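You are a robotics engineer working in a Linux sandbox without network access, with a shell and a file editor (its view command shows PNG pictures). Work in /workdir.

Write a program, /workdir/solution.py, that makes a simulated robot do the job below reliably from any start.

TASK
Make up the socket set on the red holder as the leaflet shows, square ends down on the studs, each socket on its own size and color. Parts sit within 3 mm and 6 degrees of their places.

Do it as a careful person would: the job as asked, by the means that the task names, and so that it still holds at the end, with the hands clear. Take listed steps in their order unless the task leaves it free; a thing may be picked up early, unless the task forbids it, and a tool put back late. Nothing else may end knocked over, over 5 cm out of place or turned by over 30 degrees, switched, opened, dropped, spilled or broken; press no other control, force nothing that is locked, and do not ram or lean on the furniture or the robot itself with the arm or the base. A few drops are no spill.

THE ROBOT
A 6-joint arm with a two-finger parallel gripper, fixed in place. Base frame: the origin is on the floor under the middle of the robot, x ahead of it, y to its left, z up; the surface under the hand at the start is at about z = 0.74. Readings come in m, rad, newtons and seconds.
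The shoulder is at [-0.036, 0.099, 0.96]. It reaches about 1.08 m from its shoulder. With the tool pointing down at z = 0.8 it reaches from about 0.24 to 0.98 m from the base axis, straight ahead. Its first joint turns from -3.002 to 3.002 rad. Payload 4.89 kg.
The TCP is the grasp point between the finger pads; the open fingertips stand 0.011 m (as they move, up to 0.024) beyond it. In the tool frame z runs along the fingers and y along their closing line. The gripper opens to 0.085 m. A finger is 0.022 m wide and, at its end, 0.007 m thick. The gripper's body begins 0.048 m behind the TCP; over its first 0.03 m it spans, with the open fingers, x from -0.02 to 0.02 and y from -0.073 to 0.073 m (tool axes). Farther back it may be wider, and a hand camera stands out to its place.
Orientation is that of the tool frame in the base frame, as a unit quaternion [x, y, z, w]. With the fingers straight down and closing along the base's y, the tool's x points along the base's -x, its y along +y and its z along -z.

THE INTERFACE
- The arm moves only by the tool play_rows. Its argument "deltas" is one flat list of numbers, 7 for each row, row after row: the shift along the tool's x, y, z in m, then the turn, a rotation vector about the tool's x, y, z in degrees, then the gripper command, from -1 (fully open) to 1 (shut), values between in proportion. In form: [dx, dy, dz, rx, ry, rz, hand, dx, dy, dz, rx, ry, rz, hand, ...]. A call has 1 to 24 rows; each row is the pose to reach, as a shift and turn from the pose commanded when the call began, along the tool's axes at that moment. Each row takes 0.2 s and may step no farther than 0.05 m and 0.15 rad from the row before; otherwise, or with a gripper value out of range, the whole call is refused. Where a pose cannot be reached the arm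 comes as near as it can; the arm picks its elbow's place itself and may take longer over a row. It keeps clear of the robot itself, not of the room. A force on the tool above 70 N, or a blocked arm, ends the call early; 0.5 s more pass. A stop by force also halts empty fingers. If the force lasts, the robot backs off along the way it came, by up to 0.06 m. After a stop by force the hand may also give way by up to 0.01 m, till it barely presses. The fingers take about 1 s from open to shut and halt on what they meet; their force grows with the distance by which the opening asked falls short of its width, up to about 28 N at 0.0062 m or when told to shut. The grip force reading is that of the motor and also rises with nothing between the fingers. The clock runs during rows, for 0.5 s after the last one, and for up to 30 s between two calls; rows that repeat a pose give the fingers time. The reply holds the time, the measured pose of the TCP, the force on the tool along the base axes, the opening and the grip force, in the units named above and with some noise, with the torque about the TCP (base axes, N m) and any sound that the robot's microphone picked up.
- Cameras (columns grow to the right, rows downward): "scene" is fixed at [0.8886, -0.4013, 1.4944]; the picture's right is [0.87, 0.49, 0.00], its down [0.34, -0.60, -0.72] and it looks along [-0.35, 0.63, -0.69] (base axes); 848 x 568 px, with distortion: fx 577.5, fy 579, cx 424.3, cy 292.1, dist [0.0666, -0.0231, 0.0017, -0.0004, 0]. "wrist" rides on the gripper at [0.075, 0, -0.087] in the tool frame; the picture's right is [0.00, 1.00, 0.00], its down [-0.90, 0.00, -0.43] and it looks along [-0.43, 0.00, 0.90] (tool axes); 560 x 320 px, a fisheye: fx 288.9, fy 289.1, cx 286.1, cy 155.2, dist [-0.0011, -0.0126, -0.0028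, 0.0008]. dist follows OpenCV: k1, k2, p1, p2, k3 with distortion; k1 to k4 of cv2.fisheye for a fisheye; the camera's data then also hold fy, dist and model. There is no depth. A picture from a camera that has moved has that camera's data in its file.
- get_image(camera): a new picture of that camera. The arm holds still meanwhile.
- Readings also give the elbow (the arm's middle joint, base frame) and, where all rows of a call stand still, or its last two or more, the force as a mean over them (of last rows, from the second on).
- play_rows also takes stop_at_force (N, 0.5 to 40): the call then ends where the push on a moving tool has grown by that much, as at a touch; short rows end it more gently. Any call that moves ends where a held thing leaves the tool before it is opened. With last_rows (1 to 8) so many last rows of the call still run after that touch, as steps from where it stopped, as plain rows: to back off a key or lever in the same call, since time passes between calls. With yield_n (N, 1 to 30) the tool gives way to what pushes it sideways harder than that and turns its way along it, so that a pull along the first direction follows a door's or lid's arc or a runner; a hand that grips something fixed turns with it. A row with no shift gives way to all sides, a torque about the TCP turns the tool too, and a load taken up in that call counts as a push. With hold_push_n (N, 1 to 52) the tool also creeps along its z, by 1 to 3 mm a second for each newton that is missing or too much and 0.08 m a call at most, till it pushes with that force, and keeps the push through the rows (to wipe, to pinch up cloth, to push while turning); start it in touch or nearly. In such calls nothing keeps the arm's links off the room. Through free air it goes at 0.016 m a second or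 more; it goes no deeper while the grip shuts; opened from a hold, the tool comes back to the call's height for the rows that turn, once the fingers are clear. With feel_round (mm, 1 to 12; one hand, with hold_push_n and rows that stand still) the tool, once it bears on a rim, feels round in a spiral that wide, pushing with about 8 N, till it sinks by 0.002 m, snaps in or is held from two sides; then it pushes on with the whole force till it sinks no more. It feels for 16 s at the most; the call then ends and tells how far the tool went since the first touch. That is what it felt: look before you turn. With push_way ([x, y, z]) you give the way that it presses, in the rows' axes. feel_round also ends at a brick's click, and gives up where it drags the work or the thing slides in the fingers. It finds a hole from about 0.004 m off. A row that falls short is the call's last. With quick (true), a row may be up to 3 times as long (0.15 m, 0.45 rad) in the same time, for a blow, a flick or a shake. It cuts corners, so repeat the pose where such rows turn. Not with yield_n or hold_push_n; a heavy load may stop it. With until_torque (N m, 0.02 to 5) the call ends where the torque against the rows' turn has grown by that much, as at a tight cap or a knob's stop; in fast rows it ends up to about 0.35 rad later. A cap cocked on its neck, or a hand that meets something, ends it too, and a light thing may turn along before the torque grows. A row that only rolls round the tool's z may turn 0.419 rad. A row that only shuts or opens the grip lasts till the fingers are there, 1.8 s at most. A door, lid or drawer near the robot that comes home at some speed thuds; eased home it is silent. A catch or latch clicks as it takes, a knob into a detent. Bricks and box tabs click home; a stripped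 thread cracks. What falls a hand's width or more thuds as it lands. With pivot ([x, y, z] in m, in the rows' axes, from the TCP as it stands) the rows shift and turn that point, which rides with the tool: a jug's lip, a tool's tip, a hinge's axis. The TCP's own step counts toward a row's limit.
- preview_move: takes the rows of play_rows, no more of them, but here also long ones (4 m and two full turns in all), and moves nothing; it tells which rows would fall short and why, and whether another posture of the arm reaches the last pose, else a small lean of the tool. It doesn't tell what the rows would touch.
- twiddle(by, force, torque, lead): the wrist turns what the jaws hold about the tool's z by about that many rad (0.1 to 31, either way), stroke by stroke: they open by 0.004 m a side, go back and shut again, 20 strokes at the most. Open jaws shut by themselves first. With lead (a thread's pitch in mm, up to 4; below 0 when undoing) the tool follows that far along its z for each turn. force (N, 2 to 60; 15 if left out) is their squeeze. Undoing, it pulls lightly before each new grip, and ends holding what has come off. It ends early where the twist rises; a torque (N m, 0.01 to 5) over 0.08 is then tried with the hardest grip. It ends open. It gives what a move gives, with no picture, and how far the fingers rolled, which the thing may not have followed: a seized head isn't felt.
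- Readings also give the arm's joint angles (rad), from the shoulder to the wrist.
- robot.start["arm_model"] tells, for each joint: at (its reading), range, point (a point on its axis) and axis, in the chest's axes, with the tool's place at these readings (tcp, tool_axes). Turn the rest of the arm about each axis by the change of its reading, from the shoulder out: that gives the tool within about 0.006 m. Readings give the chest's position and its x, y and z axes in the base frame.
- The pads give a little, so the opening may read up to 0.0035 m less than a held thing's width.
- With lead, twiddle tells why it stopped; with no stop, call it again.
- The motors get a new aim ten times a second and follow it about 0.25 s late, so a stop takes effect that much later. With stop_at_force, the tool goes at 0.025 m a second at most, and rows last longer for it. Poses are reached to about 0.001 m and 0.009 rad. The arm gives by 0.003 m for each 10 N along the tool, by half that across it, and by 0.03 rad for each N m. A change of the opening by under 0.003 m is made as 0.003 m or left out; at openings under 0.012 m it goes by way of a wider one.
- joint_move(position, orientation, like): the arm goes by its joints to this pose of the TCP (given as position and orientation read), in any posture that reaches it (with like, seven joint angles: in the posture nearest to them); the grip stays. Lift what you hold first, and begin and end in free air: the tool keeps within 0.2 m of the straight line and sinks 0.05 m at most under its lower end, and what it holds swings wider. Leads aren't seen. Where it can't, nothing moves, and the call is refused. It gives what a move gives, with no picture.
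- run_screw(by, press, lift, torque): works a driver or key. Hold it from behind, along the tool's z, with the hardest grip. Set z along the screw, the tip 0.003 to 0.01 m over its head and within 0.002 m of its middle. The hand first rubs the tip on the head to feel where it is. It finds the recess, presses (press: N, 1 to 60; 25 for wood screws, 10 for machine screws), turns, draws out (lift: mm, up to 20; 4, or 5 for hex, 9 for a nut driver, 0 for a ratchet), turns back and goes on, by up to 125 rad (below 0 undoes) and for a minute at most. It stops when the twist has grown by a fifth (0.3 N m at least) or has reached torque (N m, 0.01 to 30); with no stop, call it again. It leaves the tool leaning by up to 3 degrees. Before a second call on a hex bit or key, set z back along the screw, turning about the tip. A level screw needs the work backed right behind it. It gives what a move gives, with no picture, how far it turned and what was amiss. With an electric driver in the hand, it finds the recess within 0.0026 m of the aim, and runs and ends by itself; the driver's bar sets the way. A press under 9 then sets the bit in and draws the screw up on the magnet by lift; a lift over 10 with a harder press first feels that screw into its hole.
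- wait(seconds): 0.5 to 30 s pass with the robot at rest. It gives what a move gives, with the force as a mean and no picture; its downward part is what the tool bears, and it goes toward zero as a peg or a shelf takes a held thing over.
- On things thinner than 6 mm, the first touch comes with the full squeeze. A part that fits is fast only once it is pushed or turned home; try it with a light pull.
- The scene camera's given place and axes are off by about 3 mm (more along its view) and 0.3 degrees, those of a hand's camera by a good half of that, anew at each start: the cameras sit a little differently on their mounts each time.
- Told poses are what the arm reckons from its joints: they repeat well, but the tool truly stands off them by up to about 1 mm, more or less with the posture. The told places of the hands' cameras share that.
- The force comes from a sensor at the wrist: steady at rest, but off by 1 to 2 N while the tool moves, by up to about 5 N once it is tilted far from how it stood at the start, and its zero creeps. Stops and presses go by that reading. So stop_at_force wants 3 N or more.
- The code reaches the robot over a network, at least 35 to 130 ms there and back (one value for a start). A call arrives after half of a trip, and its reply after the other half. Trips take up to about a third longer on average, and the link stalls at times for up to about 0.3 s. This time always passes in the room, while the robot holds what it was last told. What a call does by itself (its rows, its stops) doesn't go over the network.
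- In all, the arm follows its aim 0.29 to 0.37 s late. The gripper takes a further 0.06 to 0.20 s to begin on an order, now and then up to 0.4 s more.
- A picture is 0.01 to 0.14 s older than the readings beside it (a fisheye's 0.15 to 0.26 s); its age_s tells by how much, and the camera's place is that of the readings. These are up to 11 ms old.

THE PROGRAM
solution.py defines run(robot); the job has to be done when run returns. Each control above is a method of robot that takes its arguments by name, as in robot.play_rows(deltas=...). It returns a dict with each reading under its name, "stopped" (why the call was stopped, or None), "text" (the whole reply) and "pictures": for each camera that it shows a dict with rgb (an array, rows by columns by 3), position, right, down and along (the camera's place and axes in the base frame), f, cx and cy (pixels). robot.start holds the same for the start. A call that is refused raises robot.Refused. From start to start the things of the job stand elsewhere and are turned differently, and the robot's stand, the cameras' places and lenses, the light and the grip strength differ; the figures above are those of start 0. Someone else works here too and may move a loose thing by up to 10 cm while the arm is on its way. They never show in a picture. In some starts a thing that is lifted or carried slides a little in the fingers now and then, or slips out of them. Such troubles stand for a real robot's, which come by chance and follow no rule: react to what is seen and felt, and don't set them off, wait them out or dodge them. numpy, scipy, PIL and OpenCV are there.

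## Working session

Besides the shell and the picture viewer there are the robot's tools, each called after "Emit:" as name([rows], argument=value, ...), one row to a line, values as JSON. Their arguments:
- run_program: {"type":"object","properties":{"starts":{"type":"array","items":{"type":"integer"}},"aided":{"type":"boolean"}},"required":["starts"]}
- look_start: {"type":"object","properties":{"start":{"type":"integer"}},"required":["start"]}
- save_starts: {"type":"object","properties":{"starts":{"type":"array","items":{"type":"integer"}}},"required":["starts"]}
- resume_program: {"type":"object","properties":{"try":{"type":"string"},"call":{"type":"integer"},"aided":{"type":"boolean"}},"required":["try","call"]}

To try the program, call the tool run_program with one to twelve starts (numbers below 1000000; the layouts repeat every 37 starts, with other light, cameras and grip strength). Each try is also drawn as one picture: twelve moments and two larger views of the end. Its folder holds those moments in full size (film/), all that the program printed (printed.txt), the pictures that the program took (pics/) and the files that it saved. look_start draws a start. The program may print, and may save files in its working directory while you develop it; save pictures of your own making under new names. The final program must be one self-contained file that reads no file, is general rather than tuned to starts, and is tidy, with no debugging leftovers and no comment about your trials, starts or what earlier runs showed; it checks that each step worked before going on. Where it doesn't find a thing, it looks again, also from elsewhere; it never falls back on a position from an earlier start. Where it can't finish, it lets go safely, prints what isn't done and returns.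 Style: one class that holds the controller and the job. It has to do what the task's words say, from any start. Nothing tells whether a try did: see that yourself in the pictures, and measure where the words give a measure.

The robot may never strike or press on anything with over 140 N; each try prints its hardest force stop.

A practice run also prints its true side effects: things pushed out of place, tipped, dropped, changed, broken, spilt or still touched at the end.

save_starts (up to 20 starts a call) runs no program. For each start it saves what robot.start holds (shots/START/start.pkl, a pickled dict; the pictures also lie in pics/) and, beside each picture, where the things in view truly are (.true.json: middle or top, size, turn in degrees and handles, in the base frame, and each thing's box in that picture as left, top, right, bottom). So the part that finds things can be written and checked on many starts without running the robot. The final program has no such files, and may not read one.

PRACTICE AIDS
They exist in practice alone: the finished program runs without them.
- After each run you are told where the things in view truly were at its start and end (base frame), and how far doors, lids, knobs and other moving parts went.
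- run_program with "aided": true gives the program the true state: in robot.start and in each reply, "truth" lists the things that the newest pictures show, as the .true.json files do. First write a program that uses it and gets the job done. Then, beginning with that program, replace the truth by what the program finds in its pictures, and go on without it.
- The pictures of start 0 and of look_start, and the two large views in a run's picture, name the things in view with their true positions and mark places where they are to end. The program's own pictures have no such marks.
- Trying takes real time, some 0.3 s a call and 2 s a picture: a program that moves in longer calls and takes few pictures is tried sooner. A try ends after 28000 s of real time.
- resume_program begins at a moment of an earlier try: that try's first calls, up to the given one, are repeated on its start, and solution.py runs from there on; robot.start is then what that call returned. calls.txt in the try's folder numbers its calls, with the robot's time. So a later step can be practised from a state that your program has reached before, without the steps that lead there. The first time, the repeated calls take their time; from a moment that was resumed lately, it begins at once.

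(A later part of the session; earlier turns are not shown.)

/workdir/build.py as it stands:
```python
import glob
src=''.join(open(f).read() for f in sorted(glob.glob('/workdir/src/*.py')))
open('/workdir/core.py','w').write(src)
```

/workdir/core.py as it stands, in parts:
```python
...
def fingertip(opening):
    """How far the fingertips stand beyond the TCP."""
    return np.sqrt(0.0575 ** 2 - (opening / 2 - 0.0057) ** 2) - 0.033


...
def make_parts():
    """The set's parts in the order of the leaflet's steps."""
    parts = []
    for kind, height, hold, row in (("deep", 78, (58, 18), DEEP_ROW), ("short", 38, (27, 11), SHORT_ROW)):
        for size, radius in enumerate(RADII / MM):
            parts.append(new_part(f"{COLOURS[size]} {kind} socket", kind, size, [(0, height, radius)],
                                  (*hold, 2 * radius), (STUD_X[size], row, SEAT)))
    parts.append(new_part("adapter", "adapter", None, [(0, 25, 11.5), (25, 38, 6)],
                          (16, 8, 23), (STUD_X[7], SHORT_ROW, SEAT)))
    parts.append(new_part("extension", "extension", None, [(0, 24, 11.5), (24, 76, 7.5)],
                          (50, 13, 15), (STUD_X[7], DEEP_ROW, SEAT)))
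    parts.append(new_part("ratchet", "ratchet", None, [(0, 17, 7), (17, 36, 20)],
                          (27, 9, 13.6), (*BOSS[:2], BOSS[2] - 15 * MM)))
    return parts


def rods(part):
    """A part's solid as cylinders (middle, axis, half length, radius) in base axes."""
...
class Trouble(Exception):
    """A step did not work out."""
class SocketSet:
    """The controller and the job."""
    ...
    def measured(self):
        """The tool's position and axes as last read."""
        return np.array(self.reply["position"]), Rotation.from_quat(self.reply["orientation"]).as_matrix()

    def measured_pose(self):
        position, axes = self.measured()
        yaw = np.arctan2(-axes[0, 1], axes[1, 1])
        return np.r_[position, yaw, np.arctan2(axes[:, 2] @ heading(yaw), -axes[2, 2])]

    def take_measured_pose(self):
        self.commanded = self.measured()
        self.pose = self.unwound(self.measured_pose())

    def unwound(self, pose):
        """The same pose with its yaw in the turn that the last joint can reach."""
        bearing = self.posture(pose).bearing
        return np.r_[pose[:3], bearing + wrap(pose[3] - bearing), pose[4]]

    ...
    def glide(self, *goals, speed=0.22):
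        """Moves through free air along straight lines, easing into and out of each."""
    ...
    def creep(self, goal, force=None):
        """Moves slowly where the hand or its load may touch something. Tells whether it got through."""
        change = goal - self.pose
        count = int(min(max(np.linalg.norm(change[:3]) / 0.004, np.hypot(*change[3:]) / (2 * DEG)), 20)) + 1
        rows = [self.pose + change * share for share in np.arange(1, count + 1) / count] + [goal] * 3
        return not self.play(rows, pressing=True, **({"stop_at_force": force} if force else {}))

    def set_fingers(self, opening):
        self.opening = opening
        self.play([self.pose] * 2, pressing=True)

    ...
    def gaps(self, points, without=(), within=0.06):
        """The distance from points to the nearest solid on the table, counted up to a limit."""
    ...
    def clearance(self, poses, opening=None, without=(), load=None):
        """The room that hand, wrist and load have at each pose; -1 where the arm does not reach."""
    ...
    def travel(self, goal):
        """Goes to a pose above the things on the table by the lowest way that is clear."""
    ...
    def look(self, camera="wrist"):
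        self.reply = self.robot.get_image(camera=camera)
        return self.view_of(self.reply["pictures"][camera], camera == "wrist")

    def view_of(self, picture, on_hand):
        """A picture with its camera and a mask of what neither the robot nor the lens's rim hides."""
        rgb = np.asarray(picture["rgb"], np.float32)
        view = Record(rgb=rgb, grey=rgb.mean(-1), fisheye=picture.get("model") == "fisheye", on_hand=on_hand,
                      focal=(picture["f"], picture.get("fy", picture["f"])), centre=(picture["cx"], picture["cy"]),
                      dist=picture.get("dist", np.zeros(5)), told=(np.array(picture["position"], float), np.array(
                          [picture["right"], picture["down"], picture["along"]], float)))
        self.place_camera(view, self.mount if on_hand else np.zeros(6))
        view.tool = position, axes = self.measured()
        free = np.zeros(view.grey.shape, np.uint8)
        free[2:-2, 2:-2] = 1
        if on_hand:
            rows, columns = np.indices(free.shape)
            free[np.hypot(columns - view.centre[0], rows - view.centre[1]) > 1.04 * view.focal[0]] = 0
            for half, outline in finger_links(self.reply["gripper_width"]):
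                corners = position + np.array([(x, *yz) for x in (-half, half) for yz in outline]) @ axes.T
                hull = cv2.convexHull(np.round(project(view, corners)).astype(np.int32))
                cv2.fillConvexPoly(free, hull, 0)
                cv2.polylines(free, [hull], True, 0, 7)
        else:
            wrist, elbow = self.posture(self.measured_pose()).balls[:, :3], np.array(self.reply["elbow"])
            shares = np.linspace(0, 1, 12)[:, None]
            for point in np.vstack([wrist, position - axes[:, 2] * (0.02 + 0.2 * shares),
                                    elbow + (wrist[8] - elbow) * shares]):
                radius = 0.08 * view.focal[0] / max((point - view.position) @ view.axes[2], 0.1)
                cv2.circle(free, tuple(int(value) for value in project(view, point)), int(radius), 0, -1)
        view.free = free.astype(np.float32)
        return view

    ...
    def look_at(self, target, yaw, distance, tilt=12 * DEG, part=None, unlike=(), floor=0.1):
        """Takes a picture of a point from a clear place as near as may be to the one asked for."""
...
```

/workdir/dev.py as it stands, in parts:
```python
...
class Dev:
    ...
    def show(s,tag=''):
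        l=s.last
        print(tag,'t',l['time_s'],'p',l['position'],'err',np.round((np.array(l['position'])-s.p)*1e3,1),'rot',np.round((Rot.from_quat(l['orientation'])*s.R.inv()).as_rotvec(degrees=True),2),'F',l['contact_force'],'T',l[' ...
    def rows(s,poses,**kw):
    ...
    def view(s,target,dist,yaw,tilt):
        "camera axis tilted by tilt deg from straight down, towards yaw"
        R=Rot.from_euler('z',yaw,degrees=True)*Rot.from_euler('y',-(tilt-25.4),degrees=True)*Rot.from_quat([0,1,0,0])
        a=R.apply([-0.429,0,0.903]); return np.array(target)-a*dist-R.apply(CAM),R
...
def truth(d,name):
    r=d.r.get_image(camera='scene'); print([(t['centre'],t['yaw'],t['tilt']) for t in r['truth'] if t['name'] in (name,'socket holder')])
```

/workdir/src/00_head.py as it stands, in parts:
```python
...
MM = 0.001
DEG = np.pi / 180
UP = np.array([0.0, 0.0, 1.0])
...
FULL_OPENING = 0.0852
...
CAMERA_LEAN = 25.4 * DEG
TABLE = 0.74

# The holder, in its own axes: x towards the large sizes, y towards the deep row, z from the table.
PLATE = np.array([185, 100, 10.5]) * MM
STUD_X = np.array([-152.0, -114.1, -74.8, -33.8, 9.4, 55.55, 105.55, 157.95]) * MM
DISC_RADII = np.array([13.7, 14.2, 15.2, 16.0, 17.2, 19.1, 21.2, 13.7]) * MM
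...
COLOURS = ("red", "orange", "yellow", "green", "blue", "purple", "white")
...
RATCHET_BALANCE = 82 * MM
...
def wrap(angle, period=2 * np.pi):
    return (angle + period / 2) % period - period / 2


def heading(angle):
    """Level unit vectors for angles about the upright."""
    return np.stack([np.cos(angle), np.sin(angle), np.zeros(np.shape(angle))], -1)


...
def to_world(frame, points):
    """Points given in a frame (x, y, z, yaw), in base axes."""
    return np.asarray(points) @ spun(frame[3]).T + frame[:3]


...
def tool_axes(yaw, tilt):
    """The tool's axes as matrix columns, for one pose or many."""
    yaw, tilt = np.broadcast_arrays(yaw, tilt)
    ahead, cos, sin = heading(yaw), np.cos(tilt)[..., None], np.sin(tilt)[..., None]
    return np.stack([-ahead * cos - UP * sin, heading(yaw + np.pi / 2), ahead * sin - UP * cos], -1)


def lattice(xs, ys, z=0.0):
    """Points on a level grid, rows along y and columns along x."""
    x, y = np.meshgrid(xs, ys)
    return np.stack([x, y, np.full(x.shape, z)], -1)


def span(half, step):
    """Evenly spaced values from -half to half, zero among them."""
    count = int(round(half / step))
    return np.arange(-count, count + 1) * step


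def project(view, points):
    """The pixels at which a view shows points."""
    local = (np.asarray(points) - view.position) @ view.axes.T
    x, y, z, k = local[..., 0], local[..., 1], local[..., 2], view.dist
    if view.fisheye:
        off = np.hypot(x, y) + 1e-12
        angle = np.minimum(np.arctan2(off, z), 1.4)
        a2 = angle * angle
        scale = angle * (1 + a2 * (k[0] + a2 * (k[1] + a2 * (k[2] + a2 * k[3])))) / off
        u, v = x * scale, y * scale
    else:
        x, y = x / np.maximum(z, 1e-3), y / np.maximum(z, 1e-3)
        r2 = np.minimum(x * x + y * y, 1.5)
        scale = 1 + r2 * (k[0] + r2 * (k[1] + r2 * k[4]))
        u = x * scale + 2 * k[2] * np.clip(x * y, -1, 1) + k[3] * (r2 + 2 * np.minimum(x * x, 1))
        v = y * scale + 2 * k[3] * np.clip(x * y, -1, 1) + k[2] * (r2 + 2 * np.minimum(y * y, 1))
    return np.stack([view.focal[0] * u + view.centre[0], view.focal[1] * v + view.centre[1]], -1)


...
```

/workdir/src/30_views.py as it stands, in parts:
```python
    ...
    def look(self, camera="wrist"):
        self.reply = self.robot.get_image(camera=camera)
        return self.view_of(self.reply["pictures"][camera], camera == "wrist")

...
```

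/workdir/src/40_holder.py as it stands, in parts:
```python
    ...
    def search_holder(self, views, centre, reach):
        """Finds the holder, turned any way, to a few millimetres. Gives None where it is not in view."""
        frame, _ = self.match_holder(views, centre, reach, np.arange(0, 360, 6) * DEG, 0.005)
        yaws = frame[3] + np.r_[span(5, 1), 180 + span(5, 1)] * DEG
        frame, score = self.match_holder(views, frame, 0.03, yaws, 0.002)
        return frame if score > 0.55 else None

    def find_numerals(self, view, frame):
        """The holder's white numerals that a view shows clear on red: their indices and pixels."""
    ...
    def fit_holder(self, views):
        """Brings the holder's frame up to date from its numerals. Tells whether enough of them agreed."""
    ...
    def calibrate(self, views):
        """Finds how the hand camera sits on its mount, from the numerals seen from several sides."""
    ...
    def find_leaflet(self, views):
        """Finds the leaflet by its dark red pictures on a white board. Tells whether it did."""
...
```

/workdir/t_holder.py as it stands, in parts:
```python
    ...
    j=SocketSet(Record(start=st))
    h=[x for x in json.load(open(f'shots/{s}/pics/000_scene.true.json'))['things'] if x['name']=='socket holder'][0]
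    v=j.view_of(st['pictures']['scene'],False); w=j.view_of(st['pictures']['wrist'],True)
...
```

View /workdir/v/a.png

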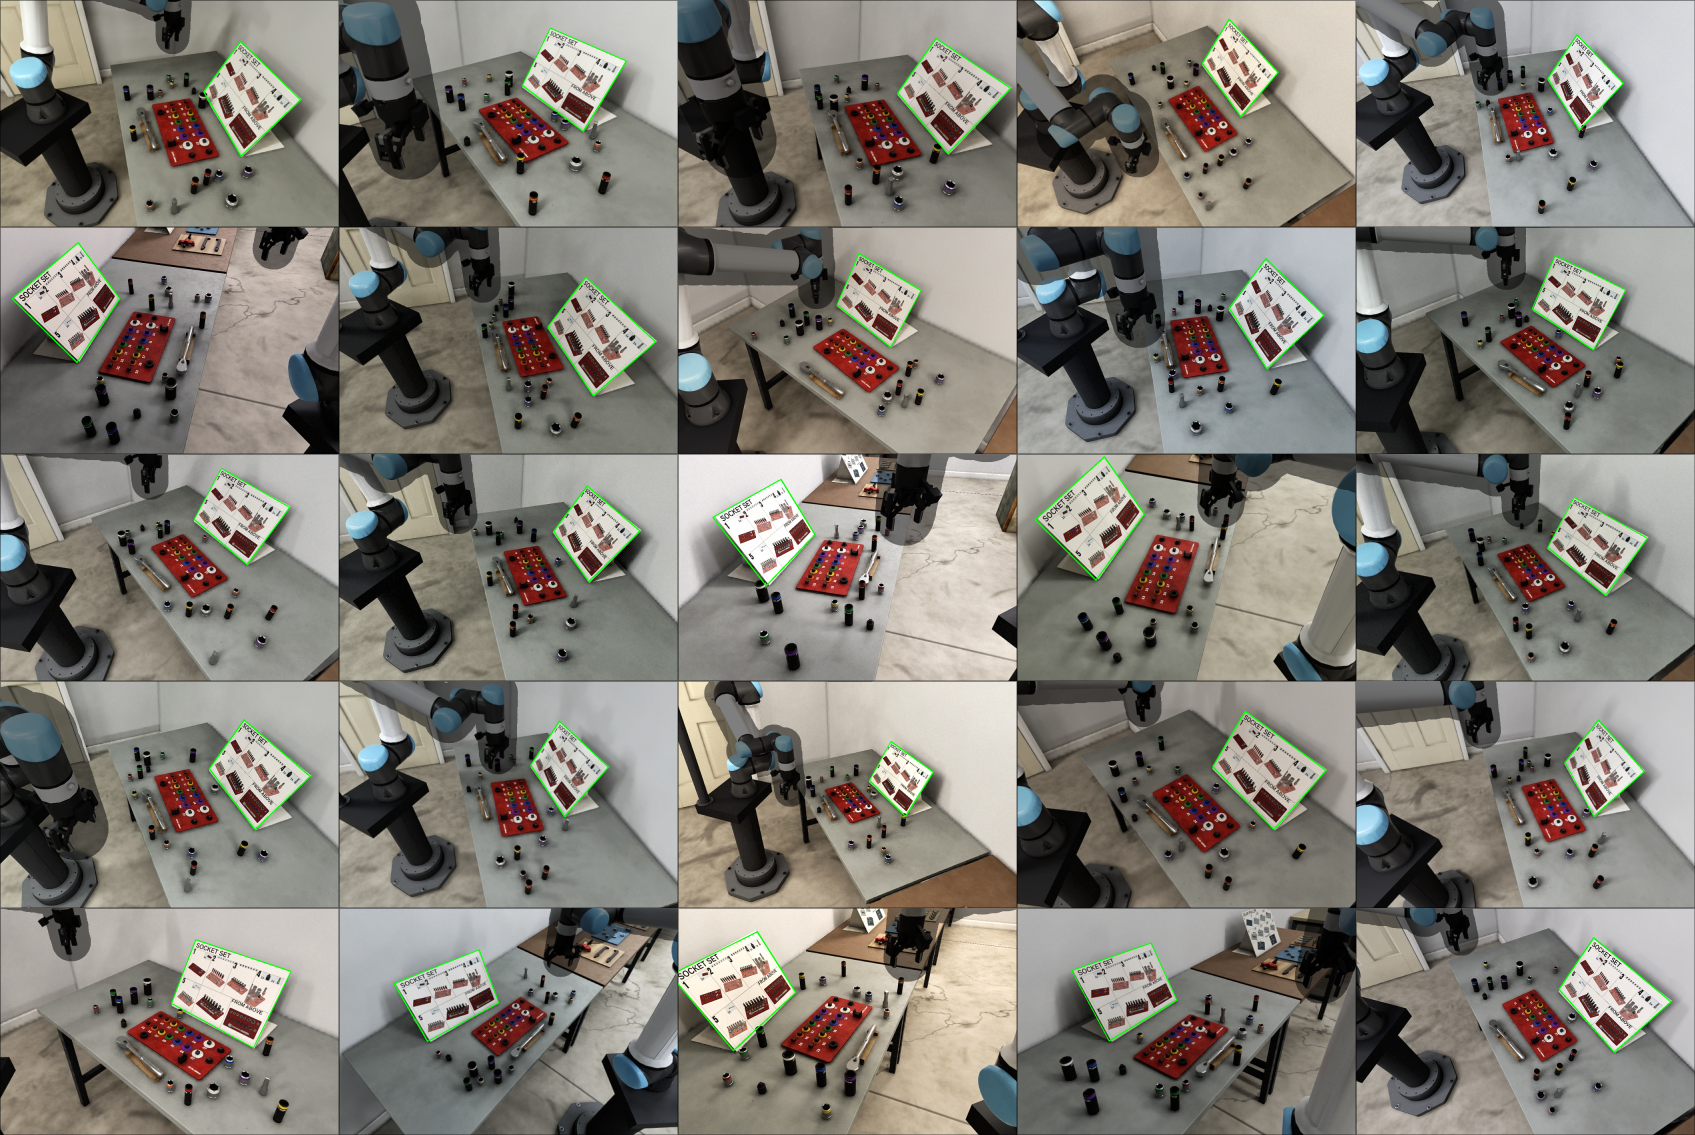

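View /workdir/v/b.png

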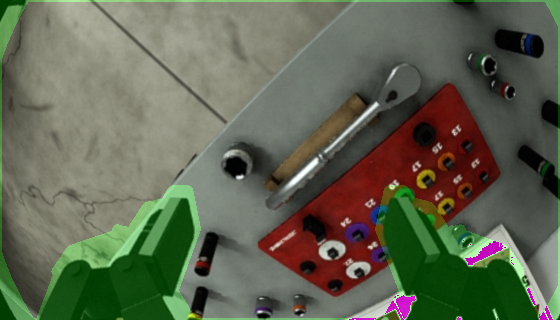

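```bash
cd /workdir/src; cat >> 40_holder.py <<'E'

    def find_bench(self):
        """Finds the holder and the leaflet, and calibrates the hand camera over the holder."""
        views = [self.view_of(self.robot.start["pictures"]["scene"], False)]
        for bearing in (30, -15, 75, None):
            self.holder = self.search_holder(views, (0.5, 0.2), 0.6)
            if self.holder is not None and self.find_leaflet(views):
                break
            if bearing is None:
                raise Trouble("the holder and the leaflet were not found")
            self.glide(np.r_[self.pose[:2], 1.12, self.pose[3:]], self.unwound(np.r_[
                self.shoulder + heading(bearing * DEG) * 0.5 + UP * 0.16, bearing * DEG, 15 * DEG]))
            views = [view for view in views if view.on_hand] + [self.look(), self.look("scene")]
        for turn in (0, 45 * DEG):
            bench = self.bench()
            yaws = bench[3] + turn + np.array([0, 90, 180, 270]) * DEG
            views = [self.look_at(to_world(bench, (0, 0, 0.01)), yaw, 0.26, tilt=5 * DEG, floor=0.14)
                     for yaw in sorted(yaws, key=lambda yaw: self.unwound(np.r_[bench[:3], yaw, 0])[3])]
            frame = self.search_holder(views[-2:], self.holder, 0.15)
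            if frame is not None:
                self.holder = frame
                if self.calibrate(views):
                    self.find_leaflet(views)
                    return views
        raise Trouble("the holder's numerals could not be made out")
E
cat > 70_handle.py <<'E'

    # ---- Planning a grip ----

    def grasps(self, part, tilt):
        """The poses, at one tilt, that grip a part; each with the way the part then sits in the hand."""
        point = part.foot + part.axis * part.grip_height
        if part.kind == "ratchet":
            point, yaws = point + heading(part.yaw) * RATCHET_BALANCE, part.yaw + np.array([0, np.pi])
        elif part.axis[2] < 0.99:
            yaws = np.arctan2(part.axis[1], part.axis[0]) + np.array([0, np.pi])
        else:
            yaws = (part.yaw or 0) + np.arange(0, 360, 90 if part.kind == "extension" else 5) * DEG
        grasps, tip = [], fingertip(part.width)
        for yaw in yaws:
            axes = tool_axes(yaw, tilt)
            position = point - axes[:, 2] * (tip - part.grip_depth)
            position[2] = max(position[2], TABLE + 0.003 + tip * np.cos(tilt) + 0.011 * abs(np.sin(tilt)))
            pose = np.r_[position, yaw, tilt]
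            grasps.append((pose, self.hold_of(part, pose)))
        return grasps

    @staticmethod
    def hold_of(part, pose):
        """How a part sits in a hand that shuts on it at a pose.

        The hold gives the part's foot in tool axes, the tool's tilt that stands the part upright,
        and the part's yaw less the tool's.
        """
        axes = tool_axes(pose[3], pose[4])
        foot, axis = (part.foot - pose[:3]) @ axes, part.axis @ axes
        return Record(part=part, foot=foot * (1, 0, 1), tilt=np.arctan2(-axis[0], -axis[2]),
                      spin=(part.yaw or 0) - pose[3])

    @staticmethod
    def standing(hold, foot, yaws):
        """Tool poses that stand the held part upright with its foot at a point."""
        yaws = np.asarray(yaws, float)
        position = foot - tool_axes(yaws, hold.tilt) @ hold.foot
        return np.concatenate([position, yaws[..., None], np.full(yaws.shape + (1,), hold.tilt)], -1)

    def shaft_clearance(self, poses, part, rises=(0, 0.025, 0.055, 0.1)):
        """The room that the hand, open round a part, has on its way straight down to poses."""
        poses = np.asarray(poses)[..., None, :] + np.outer(rises, (0, 0, 1, 0, 0))
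        return self.clearance(poses, part.width + 2 * FINGER_GAP, [part]).min(-1)

    def seat_yaws(self, hold):
        """The tool's yaws at which the held part's square lines up with the holder's."""
        return self.holder[3] - hold.spin + np.arange(1 if hold.part.kind == "ratchet" else 4) * np.pi / 2

    def plan_fitting(self, part):
        """The best grip that takes a part straight to its seat, or None."""
        if part.axis[2] < 0.99:
            return None
        seat, best = to_world(self.holder, part.seat), (-np.inf, None)
        twist = span(45 if part.yaw is None else 0 if part.kind == "ratchet" else 10, 5) * DEG
        for tilt in np.array([0, 8, -8, 16, -16, 24, -24]) * DEG:
            if best[0] > 0.005 - 0.02 * abs(tilt):
                break
            grasps = self.grasps(part, tilt)
            picking = self.shaft_clearance([pose for pose, _ in grasps], part)
            if picking.max() < LEAST_ROOM:
                continue
            yaws = self.holder[3] + np.arange(72) * 5 * DEG
            placing = [self.shaft_clearance(self.standing(hold, seat, yaws), part) for _, hold in grasps[:2]]
            for index, ((pose, hold), room) in enumerate(zip(grasps, picking)):
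                for yaw in self.seat_yaws(hold):
                    steps = np.round((yaw + twist - self.holder[3]) / (5 * DEG)).astype(int) % 72
                    least = min(room, placing[index % 2][steps].min())
                    pick, place = self.unwound(pose), self.unwound(self.standing(hold, seat, yaw))
                    score = (min(least, 0.009) - 0.02 * abs(tilt)
                             - 0.0004 * (abs(pick[3] - self.pose[3]) + abs(place[3] - pick[3])))
                    if least >= LEAST_ROOM and score > best[0]:
                        best = score, (pick, yaw)
        return best[1]

    def free_spots(self, part):
        """Places on the table, well within reach, with room all round; the nearest to a part first."""
        bench = self.bench()
        spots = to_world(bench, lattice(span(0.45, 0.015), span(0.24, 0.015)).reshape(-1, 3))
        hull = cv2.convexHull(np.float32(self.table_points)[:, :2].copy())
        inside = np.array([cv2.pointPolygonTest(hull, tuple(spot[:2]), True) > 0.01 for spot in spots])
        room = np.minimum(*(self.gaps(spots + UP * height, [part], 0.09) for height in (0.005, 0.05)))
        reach = np.linalg.norm(spots[:, :2] - self.shoulder[:2], axis=1)
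        usable = inside & (room > part.radius + 0.02) & (reach > 0.42) & (reach < 0.86)
        cost = np.linalg.norm(spots - part.foot, axis=1) + 8 * (0.09 - room) + 2 * np.maximum(reach - 0.78, 0)
        return spots[usable][np.argsort(cost[usable])]

    def plan_standing(self, part):
        """A grip that takes a part to a free spot and stands it upright there: pick pose, spot and yaw."""
        options, lean = [], np.arccos(part.axis[2])
        for tilt in span(60, 6) * DEG:
            grasps = [(pose, hold) for pose, hold in self.grasps(part, tilt) if abs(hold.tilt) < 61 * DEG]
            if grasps:
                rooms = self.shaft_clearance([pose for pose, _ in grasps], part)
                options += [(min(room, 0.008) - 0.008 * max(abs(tilt), abs(hold.tilt)) * (lean < 0.2)
                             - 0.0004 * abs(self.unwound(pose)[3] - self.pose[3]), pose, hold)
                            for (pose, hold), room in zip(grasps, rooms) if room >= LEAST_ROOM]
        spots, yaws = self.free_spots(part)[:120:6], np.arange(0, 360, 10) * DEG
        for _, pose, hold in sorted(options, key=lambda option: -option[0])[:12]:
            for spot in spots:
                places = self.standing(hold, spot, pose[3] + yaws)
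                rooms = self.shaft_clearance(places, part)
                if rooms.max() >= LEAST_ROOM:
                    turns = np.array([abs(self.unwound(place)[3] - self.unwound(pose)[3]) for place in places])
                    return self.unwound(pose), spot, places[(np.minimum(rooms, 0.008) - 0.001 * turns).argmax(), 3]
        return None

    # ---- Handling ----

    def lifted(self, pose, foot):
        """A pose raised so that a foot that stands at a height there passes over every part."""
        return pose + np.r_[0, 0, max(CARRY_HEIGHT - foot, 0), 0, 0]

    def pick(self, part, pose):
        """Grips a part at a pose and lifts it."""
        top = max(middle[2] + abs(axis[2]) * half + np.hypot(*axis[:2]) * radius
                  for middle, axis, half, radius in rods(part))
        tip = pose[2] - fingertip(part.width) * np.cos(pose[4]) - 0.011 * abs(np.sin(pose[4]))
        near = pose + np.r_[0, 0, max(top + 0.006 - tip, 0.005), 0, 0]
        self.opening = part.width + 2 * FINGER_GAP
        self.travel(self.lifted(near, max(top + 0.006, tip + 0.005)))
        self.glide(near, speed=0.1)
        if not self.creep(pose, force=10):
            self.glide(self.lifted(near, top), speed=0.1)
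            raise Trouble(f"the fingers met something on their way to the {part.name}")
        self.set_fingers(0.0)
        width = self.reply["gripper_width"]
        self.note("grip", part.name, width)
        if abs(width - part.width) > 0.003:
            self.let_go(max(width, part.width))
            raise Trouble(f"the fingers shut to {width / MM:.1f} mm on the {part.name}")
        self.held = self.hold_of(part, self.measured_pose())
        low = min(part.foot[2], TABLE + 0.012)
        part.foot, part.seated = None, False
        self.glide(self.pose + (0, 0, 0.012, 0, 0), self.lifted(self.pose, low), speed=0.12)

    def let_go(self, width):
        """Opens the fingers a little and draws them straight up."""
        self.set_fingers(min(width + 2 * FINGER_GAP, FULL_OPENING))
        self.held = None
        self.take_measured_pose()
        self.glide(self.lifted(self.pose, self.pose[2] - 0.032), speed=0.12)

    def held_foot(self):
        position, axes = self.measured()
        return position + axes @ self.held.foot

    def stand(self, spot, yaw):
        """Stands the held part on the table."""
        part = self.held.part
        pose = self.unwound(self.standing(self.held, spot, yaw))
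        self.travel(self.lifted(pose, spot[2]))
        self.glide(pose + (0, 0, 0.02, 0, 0), speed=0.12)
        self.creep(pose - (0, 0, 0.002, 0, 0), force=5)
        part.foot, part.axis = np.r_[self.held_foot()[:2], self.holder[2]], UP
        part.yaw = None if part.yaw is None else pose[3] + self.held.spin
        self.let_go(part.width)

    def engaged(self, seat, depth):
        """Whether the held part has followed the tool down to a depth above its seat."""
        self.note("press", round((self.held_foot()[2] - seat[2]) / MM, 1), self.reply.get("mean force"))
        return self.held_foot()[2] - seat[2] < depth + 0.0018

    def seat(self, yaw):
        """Carries the held part to its seat and sets it in, turning it to and fro where it does not drop."""
        hold, part = self.held, self.held.part
        seat = to_world(self.holder, part.seat)
        self.travel(self.lifted(self.standing(hold, seat, yaw), seat[2]))
        self.check_over_seat(self.look())
        seat = to_world(self.holder, part.seat)
        yaw = self.pose[3] + min(wrap(self.seat_yaws(hold) - self.pose[3]), key=abs)
        self.glide(self.standing(hold, seat + UP * 0.024, yaw), speed=0.12)
        offsets = np.array([0, 5, -5, -10, 10, 15, 20, -15, -20, -25, -30, -35, -40, -45, 25, 30, 35, 40, 45]) * DEG
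        offsets = offsets[:1] if part.kind == "ratchet" else offsets
        poses = self.standing(hold, seat + UP * 0.006, yaw + offsets)
        rooms = self.clearance(poses, part.width + 2 * FINGER_GAP)
        for offset, pose in zip(offsets, poses):
            if rooms[(offsets * offset >= 0) & (np.abs(offsets) <= abs(offset))].min() < 0.001 and offset:
                continue
            self.creep(pose)
            if self.engaged(seat, 0.006):
                self.creep(pose - (0, 0, 0.008, 0, 0))
                if self.engaged(seat, 0.001):
                    part.foot, part.axis, part.yaw, part.seated = seat, UP, self.holder[3], True
                    return self.let_go(part.width)
                break
        self.glide(self.lifted(self.pose, self.held_foot()[2]), speed=0.08)
        raise Trouble(f"the {part.name} did not go onto its seat")

    def put_aside(self):
        """Stands what the hand holds on a free spot of the table."""
        hold = self.held
        part = Record(**{**vars(hold.part), "foot": self.held_foot()})
        yaws = self.pose[3] + span(180, 10) * DEG
        for spot in self.free_spots(part)[:200:5]:
            rooms = self.shaft_clearance(self.standing(hold, spot, yaws), part)
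            if rooms.max() >= LEAST_ROOM:
                return self.stand(spot, yaws[(np.minimum(rooms, 0.008) - 0.001 * np.abs(yaws - self.pose[3])).argmax()])
        raise Trouble("there is no free spot on the table")
E
cat > 80_job.py <<'E'

    # ---- The job ----

    def note(self, *words):
        pass

    def fit(self, part):
        """One step towards getting a part onto its seat: there directly, or else to a better place first."""
        self.inspect(part)
        plan = self.plan_fitting(part)
        if plan:
            self.pick(part, plan[0])
            return self.seat(plan[1])
        plan = self.plan_standing(part)
        if not plan:
            raise Trouble(f"there is no room to grip the {part.name}")
        self.pick(part, plan[0])
        self.stand(*plan[1:])

    def recover(self):
        """Leaves the hand empty and above the parts."""
        if self.held and self.reply["gripper_width"] < self.held.part.width - 0.004:
            self.held = None
        self.take_measured_pose()
        if self.held:
            self.glide(self.lifted(self.pose, self.held_foot()[2]), speed=0.08)
            self.put_aside()
        self.glide(self.lifted(self.pose, self.pose[2] - 0.032), speed=0.1)

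    def work(self):
        self.survey(self.find_bench())
        for part in self.parts:
            for _ in range(5):
                try:
                    if not part.seated:
                        self.fit(part)
                except Trouble as trouble:
                    self.note("TROUBLE", trouble)
                    self.recover()
        print("Not done:", [part.name for part in self.parts if not part.seated])


def run(robot):
    SocketSet(robot).work()
E
python - <<'E'
s=open('/workdir/src/00_head.py').read()
s=s.replace('''TABLE = 0.74
''','''TABLE = 0.74
CARRY_HEIGHT = TABLE + 0.105
FINGER_GAP = 6 * MM
LEAST_ROOM = 2.5 * MM
''')
open('/workdir/src/00_head.py','w').write(s)
E
cat > 50_parts.py <<'E'

    # ---- The parts ----

    def survey_views(self):
        """Pictures of the table on both sides of the holder."""
        bench, views = self.bench(), []
        for side in (-1, 1):
            middle = to_world(bench, (side * 0.34, 0.02, 0.02))
            yaws = sorted(self.unwound(np.r_[middle, bench[3] + turn * DEG, 0])[3] for turn in (0, 90, 180, 270))
            for yaw in yaws if abs(yaws[0] - self.pose[3]) < abs(yaws[-1] - self.pose[3]) else yaws[::-1]:
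                views.append(self.look_at(middle, yaw, 0.33, tilt=0, floor=0.16))
        return views

    def close_views(self, part):
        """Two close pictures of a part from different sides."""
        self.opening = FULL_OPENING
        target = part.foot + part.axis * part.height * 0.6
        if part.kind == "ratchet":
            target = target + heading(part.yaw) * 0.06
        first = self.look_at(target, self.pose[3], 0.18, part=part)
        return [first, self.look_at(target, self.pose[3], 0.18, part=part, unlike=[self.pose[3]])]
E
cd /workdir; cat > devjob.py <<'E'
"development wrapper: logs, and (aided) stands in for the vision with the truth"
import pickle, traceback, time
from core import *
def tname(p):
    return {'adapter':'square drive adapter','extension':'short extension','ratchet':'half inch ratchet'}.get(p.kind) or f"{COLOURS[p.size]} banded {'deep ' if p.kind=='deep' else ''}socket"
class Logged(SocketSet):
    stage='start'
    def __init__(s,robot):
        s.log=[]; s.meta=[]; s.truth={}; s.ncall=0
        class Wrap:
            start=robot.start
            def __getattr__(_,n):
                def f(**k):
                    r=getattr(robot,n)(**k); s.ncall+=1
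                    if r.get('stopped'): s.note('STOP',r['stopped'][:150],r['contact_force'])
                    if n=='get_image': s.absorb(r)
                    return r
                return f
        super().__init__(Wrap()); s.absorb(robot.start)
    def absorb(s,r):
        for t in r.get('truth') or []: s.truth[t['name']]=t
    def note(s,*w):
        s.log.append(f"[{s.ncall} {s.reply['time_s']:.0f}s] "+' '.join(str(np.round(x,4)) if isinstance(x,(float,np.ndarray)) else str(x) for x in w))
    def look(s,camera='wrist'):
        v=super().look(camera)
        s.meta.append(dict(call=s.ncall,camera=camera,stage=s.stage,truth=s.reply.get('truth'),mount=s.mount.copy(),holder=s.holder,leaflet=s.leaflet,
            reply={k:s.reply[k] for k in ('position','orientation','gripper_width','elbow')},
            parts=[(p.foot,p.axis,p.yaw,p.seated) for p in s.parts],
            held=s.held and dict(vars(s.held),part=[p is s.held.part for p in s.parts].index(True))))
        return v
    def fit(s,part):
        s.stage=part.name; s.note('--',part.name); super().fit(part)
    def pick(s,part,pose):
        s.note('pick',np.round(pose[:3],3),np.round(pose[3:]/DEG),'room',s.shaft_clearance([pose],part)[0]); super().pick(part,pose)
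    def stand(s,spot,yaw):
        s.note('stand',spot); super().stand(spot,yaw)
    def go(s,f=None):
        t=time.time()
        try: (f or s.work)()
        except Exception: s.note(traceback.format_exc()); print(traceback.format_exc()[-700:])
        pickle.dump(dict(meta=s.meta,mount=s.mount,holder=s.holder),open('meta.pkl','wb')); open('log.txt','w').write('\n'.join(s.log)+'\n')
        print('calls',s.ncall,'pics',len(s.meta),'sim',s.reply['time_s'],'real',round(time.time()-t)); print('\n'.join(l[:150] for l in s.log if 'TROUBLE' in l)[:900])
def truth_pose(p,t):
    c=np.array(t['centre']); yaw=t['yaw']*DEG
    if p.kind=='ratchet': return c-heading(yaw)*0.1045-UP*0.0175,UP,yaw
    return c-UP*p.height/2,UP,yaw
class Aided(Logged):
    def refresh(s):
        for p in s.parts:
            t=s.truth.get(tname(p))
            if t and not p.seated and not (s.held and s.held.part is p):
                old=p.foot; p.foot,p.axis,p.yaw=truth_pose(p,t)
                if p.kind!='ratchet' and t['tilt']>5: s.note('LYING',t); p.foot=None
                elif old is not None and np.linalg.norm(old-p.foot)>0.003: s.note('MOVED',p.name,old,p.foot)
    def survey(s,views):
        s.note('holder',s.holder,s.truth['socket holder'],'mount',np.round(s.mount[:3]/MM,2),np.round(s.mount[3:]/DEG,2),'leaflet',s.leaflet)
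        s.stage='survey'; s.survey_views(); s.refresh()
        s.note('missing',[p.name for p in s.parts if p.foot is None])
        r=s.parts[-1]
        if r.foot is not None: s.rest=np.r_[r.foot[:2],TABLE,r.yaw]
        s.table_points=[p.foot for p in s.parts if p.foot is not None]+list(to_world(s.holder,[(x,y,0) for x in (-.185,.185) for y in (-.1,.1)]))
    def inspect(s,part):
        if part.foot is None:
            s.stage='lost '+part.name; s.look('scene'); s.refresh(); s.note('lost',s.truth.get(tname(part)))
            if part.foot is None:
                t=s.truth[tname(part)]; part.foot=np.array(t['centre']); part.foot[2]=max(part.foot[2]-0.6*part.height,0.7)
                s.parts.remove(part); s.close_views(part); s.parts.append(part); part.seated=True; part.foot=None
                raise Trouble('lying')
        s.close_views(part); s.refresh()
    def check_over_seat(s,view):
        old=s.holder; n=len(s.find_numerals(view,s.holder)[0]); ok=s.fit_holder([view])
        t=s.truth[tname(s.held.part)]; f,_,yaw=truth_pose(s.held.part,t)
        s.note('over seat: numerals',n,ok,np.round((s.holder-old)[:2]/MM,1),round((s.holder-old)[3]/DEG,2),'true foot - mine',np.round((f-s.held_foot())/MM,1),'tilt',t['tilt'],'yaw',round(wrap(yaw-s.pose[3]-s.held.spin)/DEG,1),'w',s.reply['gripper_width'])
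E
cat > solution.py <<'E'
import sys; sys.path.insert(0,'/workdir')
from devjob import *
def run(robot): Aided(robot).go()
E
python build.py; python -c "import solution"
```

```text
(no output)
```

Emit:
run_program(starts=[0], aided=true)

```text
start 0: the program crashed; ended at 8 s after 2 calls; force stops 0; side effects: none; picture: runs/011_start0/film.png
truly, at the start (base frame, m): socket holder middle [0.588, 0.249, 0.759], turned -46.0 degrees; red banded socket middle [0.386, 0.398, 0.759], turned 59.0 degrees; red banded deep socket middle [0.787, 0.053, 0.779], turned 122.0 degrees; orange banded socket middle [0.663, -0.124, 0.759], turned -12.0 degrees; orange banded deep socket middle [0.762, 0.002, 0.779], turned 21.0 degrees; yellow banded socket middle [0.4, 0.493, 0.759], turned 73.0 degrees; yellow banded deep socket middle [0.442, 0.091, 0.779], turned -120.0 degrees; green banded socket middle [0.358, 0.534, 0.759], turned 96.0 degrees; green banded deep socket middle [0.46, 0.544, 0.779], turned 130.0 degrees; blue banded socket middle [0.817, 0.092, 0.759], turned 146.0 degrees; blue banded deep socket middle [0.255, 0.292, 0.779], turned 102.0 degrees; purple banded socket middle [0.902, 0.159, 0.759], turned 135.0 degrees; purple banded deep socket middle [0.353, 0.355, 0.779], turned -51.0 degrees; white banded socket middle [0.887, 0.024, 0.759], turned -68.0 degrees; white banded deep socket middle [0.605, 0.43, 0.779], turned 139.0 degrees; square drive adapter middle [0.525, 0.504, 0.759], turned 154.0 degrees
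truly, at the end (base frame, m): socket holder middle [0.588, 0.249, 0.759], turned -46.0 degrees; red banded socket middle [0.386, 0.398, 0.759], turned 59.0 degrees; red banded deep socket middle [0.787, 0.053, 0.779], turned 122.0 degrees; orange banded socket middle [0.663, -0.124, 0.759], turned -12.0 degrees; orange banded deep socket middle [0.762, 0.002, 0.779], turned 21.0 degrees; yellow banded socket middle [0.4, 0.493, 0.759], turned 73.0 degrees; yellow banded deep socket middle [0.442, 0.091, 0.779], turned -120.0 degrees; green banded socket middle [0.358, 0.534, 0.759], turned 96.0 degrees; green banded deep socket middle [0.46, 0.544, 0.779], turned 130.0 degrees; blue banded socket middle [0.817, 0.092, 0.759], turned 146.0 degrees; blue banded deep socket middle [0.255, 0.292, 0.779], turned 102.0 degrees; purple banded socket middle [0.902, 0.159, 0.759], turned 135.0 degrees; purple banded deep socket middle [0.353, 0.355, 0.779], turned -51.0 degrees; white banded socket middle [0.887, 0.024, 0.759], turned -68.0 degrees; white banded deep socket middle [0.605, 0.43, 0.779], turned 139.0 degrees; square drive adapter middle [0.525, 0.504, 0.759], turned 154.0 degrees
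Traceback (most recent call last):
  File "/workdir/devjob.py", line 39, in go
    try: (f or s.work)()
         ~~~~~~~~~~~~~^^
  File "/workdir/core.py", line 926, in work
    self.survey(self.find_bench())
                ~~~~~~~~~~~~~~~^^
  File "/workdir/core.py", line 667, in find_bench
    views = [self.look_at(to_world(bench, (0, 0, 0.01)), yaw, 0.26, tilt=5 * DEG, floor=0.14)
             ~~~~~~~~~~~~^^^^^^^^^^^^^^^^^^^^^^^^^^^^^^^^^^^^^^^^^^^^^^^^^^^^^^^^^^^^^^^^^^^^
  File "/workdir/core.py", line 498, in look_at
    return self.look()
           ~~~~~~~~~^^
  File "/workdir/devjob.py", line 25, in look
    v=super().look(camera)
  File "/workdir/core.py", line 437, in look
    return self.view_of(self.reply["pictures"][camera], camera == "wrist")
           ~~~~~~~~~~~~^^^^^^^^^^^^^^^^^^^^^^^^^^^^^^^^^^^^^^^^^^^^^^^^^^^
  File "/workdir/core.py", line 447, in view_of
    view.tool = position, axes = self.measured()
                                 ~~~~~~~~~~~~~^^
  File "/workdir/core.py", line 243, in measured
    return np.array(self.reply["position"]), Rotation.from_quat(self.reply["orientation"]).as_matrix()
                    ~~~~~~~~~~^^^^^^^^^^^^
KeyError: 'position'

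During handling of the above exception, another exception occurred:

Traceback (most recent call last):
  File "solution.py", line 3, in run
    def run(robot): Aided(robot).go()
                    ~~~~~~~~~~~~~~~^^
  File "/workdir/devjob.py", line 40, in go
    except Exception: s.note(traceback.format_exc()); print(traceback.format_exc()[-700:])
                      ~~~~~~^^^^^^^^^^^^^^^^^^^^^^^^
  File "/workdir/devjob.py", line 23, in note
    s.log.append(f"[{s.ncall} {s.reply['time_s']:.0f}s] "+' '.join(str(np.round(x,4)) if isinstance(x,(float,np.ndarray)) else str(x) for x in w))
                               ~~~~~~~^^^^^^^^^^
KeyError: 'time_s'
```

```bash
cd /workdir; python - <<'E'
s=open('src/30_views.py').read()
s=s.replace('''        self.reply = self.robot.get_image(camera=camera)
        return self.view_of(self.reply["pictures"][camera], camera == "wrist")''','''        return self.view_of(self.robot.get_image(camera=camera)["pictures"][camera], camera == "wrist")''')
open('src/30_views.py','w').write(s)
s=open('devjob.py').read()
s=s.replace("        for t in r.get('truth') or []: s.truth[t['name']]=t","        s.last_truth=r.get('truth')\n        for t in r.get('truth') or []: s.truth[t['name']]=t").replace("truth=s.reply.get('truth')","truth=s.last_truth")
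open('devjob.py','w').write(s)
E
python build.py; wc -l src/* | tail -12
```

```text
  132 src/00_head.py
   91 src/10_body.py
  208 src/20_motion.py
   67 src/30_views.py
  176 src/40_holder.py
   21 src/50_parts.py
  199 src/70_handle.py
   44 src/80_job.py
  938 total
```

Emit:
run_program(starts=[0], aided=true)

```text
start 0: the program ran to its end; ended at 748 s after 347 calls; force stops 0; side effects: none; picture: runs/012_start0/film.png
truly, at the start (base frame, m): socket holder middle [0.588, 0.249, 0.759], turned -46.0 degrees; red banded socket middle [0.386, 0.398, 0.759], turned 59.0 degrees; red banded deep socket middle [0.787, 0.053, 0.779], turned 122.0 degrees; orange banded socket middle [0.663, -0.124, 0.759], turned -12.0 degrees; orange banded deep socket middle [0.762, 0.002, 0.779], turned 21.0 degrees; yellow banded socket middle [0.4, 0.493, 0.759], turned 73.0 degrees; yellow banded deep socket middle [0.442, 0.091, 0.779], turned -120.0 degrees; green banded socket middle [0.358, 0.534, 0.759], turned 96.0 degrees; green banded deep socket middle [0.46, 0.544, 0.779], turned 130.0 degrees; blue banded socket middle [0.817, 0.092, 0.759], turned 146.0 degrees; blue banded deep socket middle [0.255, 0.292, 0.779], turned 102.0 degrees; purple banded socket middle [0.902, 0.159, 0.759], turned 135.0 degrees; purple banded deep socket middle [0.353, 0.355, 0.779], turned -51.0 degrees; white banded socket middle [0.887, 0.024, 0.759], turned -68.0 degrees; white banded deep socket middle [0.605, 0.43, 0.779], turned 139.0 degrees; square drive adapter middle [0.525, 0.504, 0.759], turned 154.0 degrees
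truly, at the end (base frame, m): socket holder middle [0.588, 0.249, 0.759], turned -46.0 degrees; red banded socket middle [0.386, 0.398, 0.759], turned 59.0 degrees; red banded deep socket middle [0.528, 0.402, 0.791], turned 134.0 degrees; orange banded socket middle [0.503, 0.325, 0.771], turned -46.0 degrees; orange banded deep socket middle [0.554, 0.375, 0.791], turned 44.0 degrees; yellow banded socket middle [0.53, 0.297, 0.771], turned 45.0 degrees; yellow banded deep socket middle [0.582, 0.347, 0.791], turned -46.0 degrees; green banded socket middle [0.559, 0.267, 0.771], turned 133.0 degrees; green banded deep socket middle [0.61, 0.318, 0.791], turned 135.0 degrees; blue banded socket middle [0.589, 0.237, 0.771], turned 132.0 degrees; blue banded deep socket middle [0.64, 0.287, 0.791], turned 135.0 degrees; purple banded socket middle [0.621, 0.204, 0.771], turned 135.0 degrees; purple banded deep socket middle [0.673, 0.254, 0.791], turned -46.0 degrees; white banded socket middle [0.656, 0.167, 0.771], turned -46.0 degrees; white banded deep socket middle [0.67, 0.403, 0.759], turned 136.0 degrees; square drive adapter middle [0.693, 0.13, 0.771], turned 134.0 degrees
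Not done: ['red short socket']
calls 347 pics 71 sim 748.2 real 627
[132 300s] TROUBLE a move was stopped: stopped in row 10: the held thing left the tool; the commanded pose is now the measured one
[138 307s] TROUBLE lying
[197 434s] TROUBLE a move was stopped: stopped in row 10: the held thing left the tool; the commanded pose is now the measured one
[241 525s] TROUBLE a move was stopped: stopped in row 7: the held thing left the tool; the commanded pose is now the measured one
[308 670s] TROUBLE the extension did not go onto its seat
```

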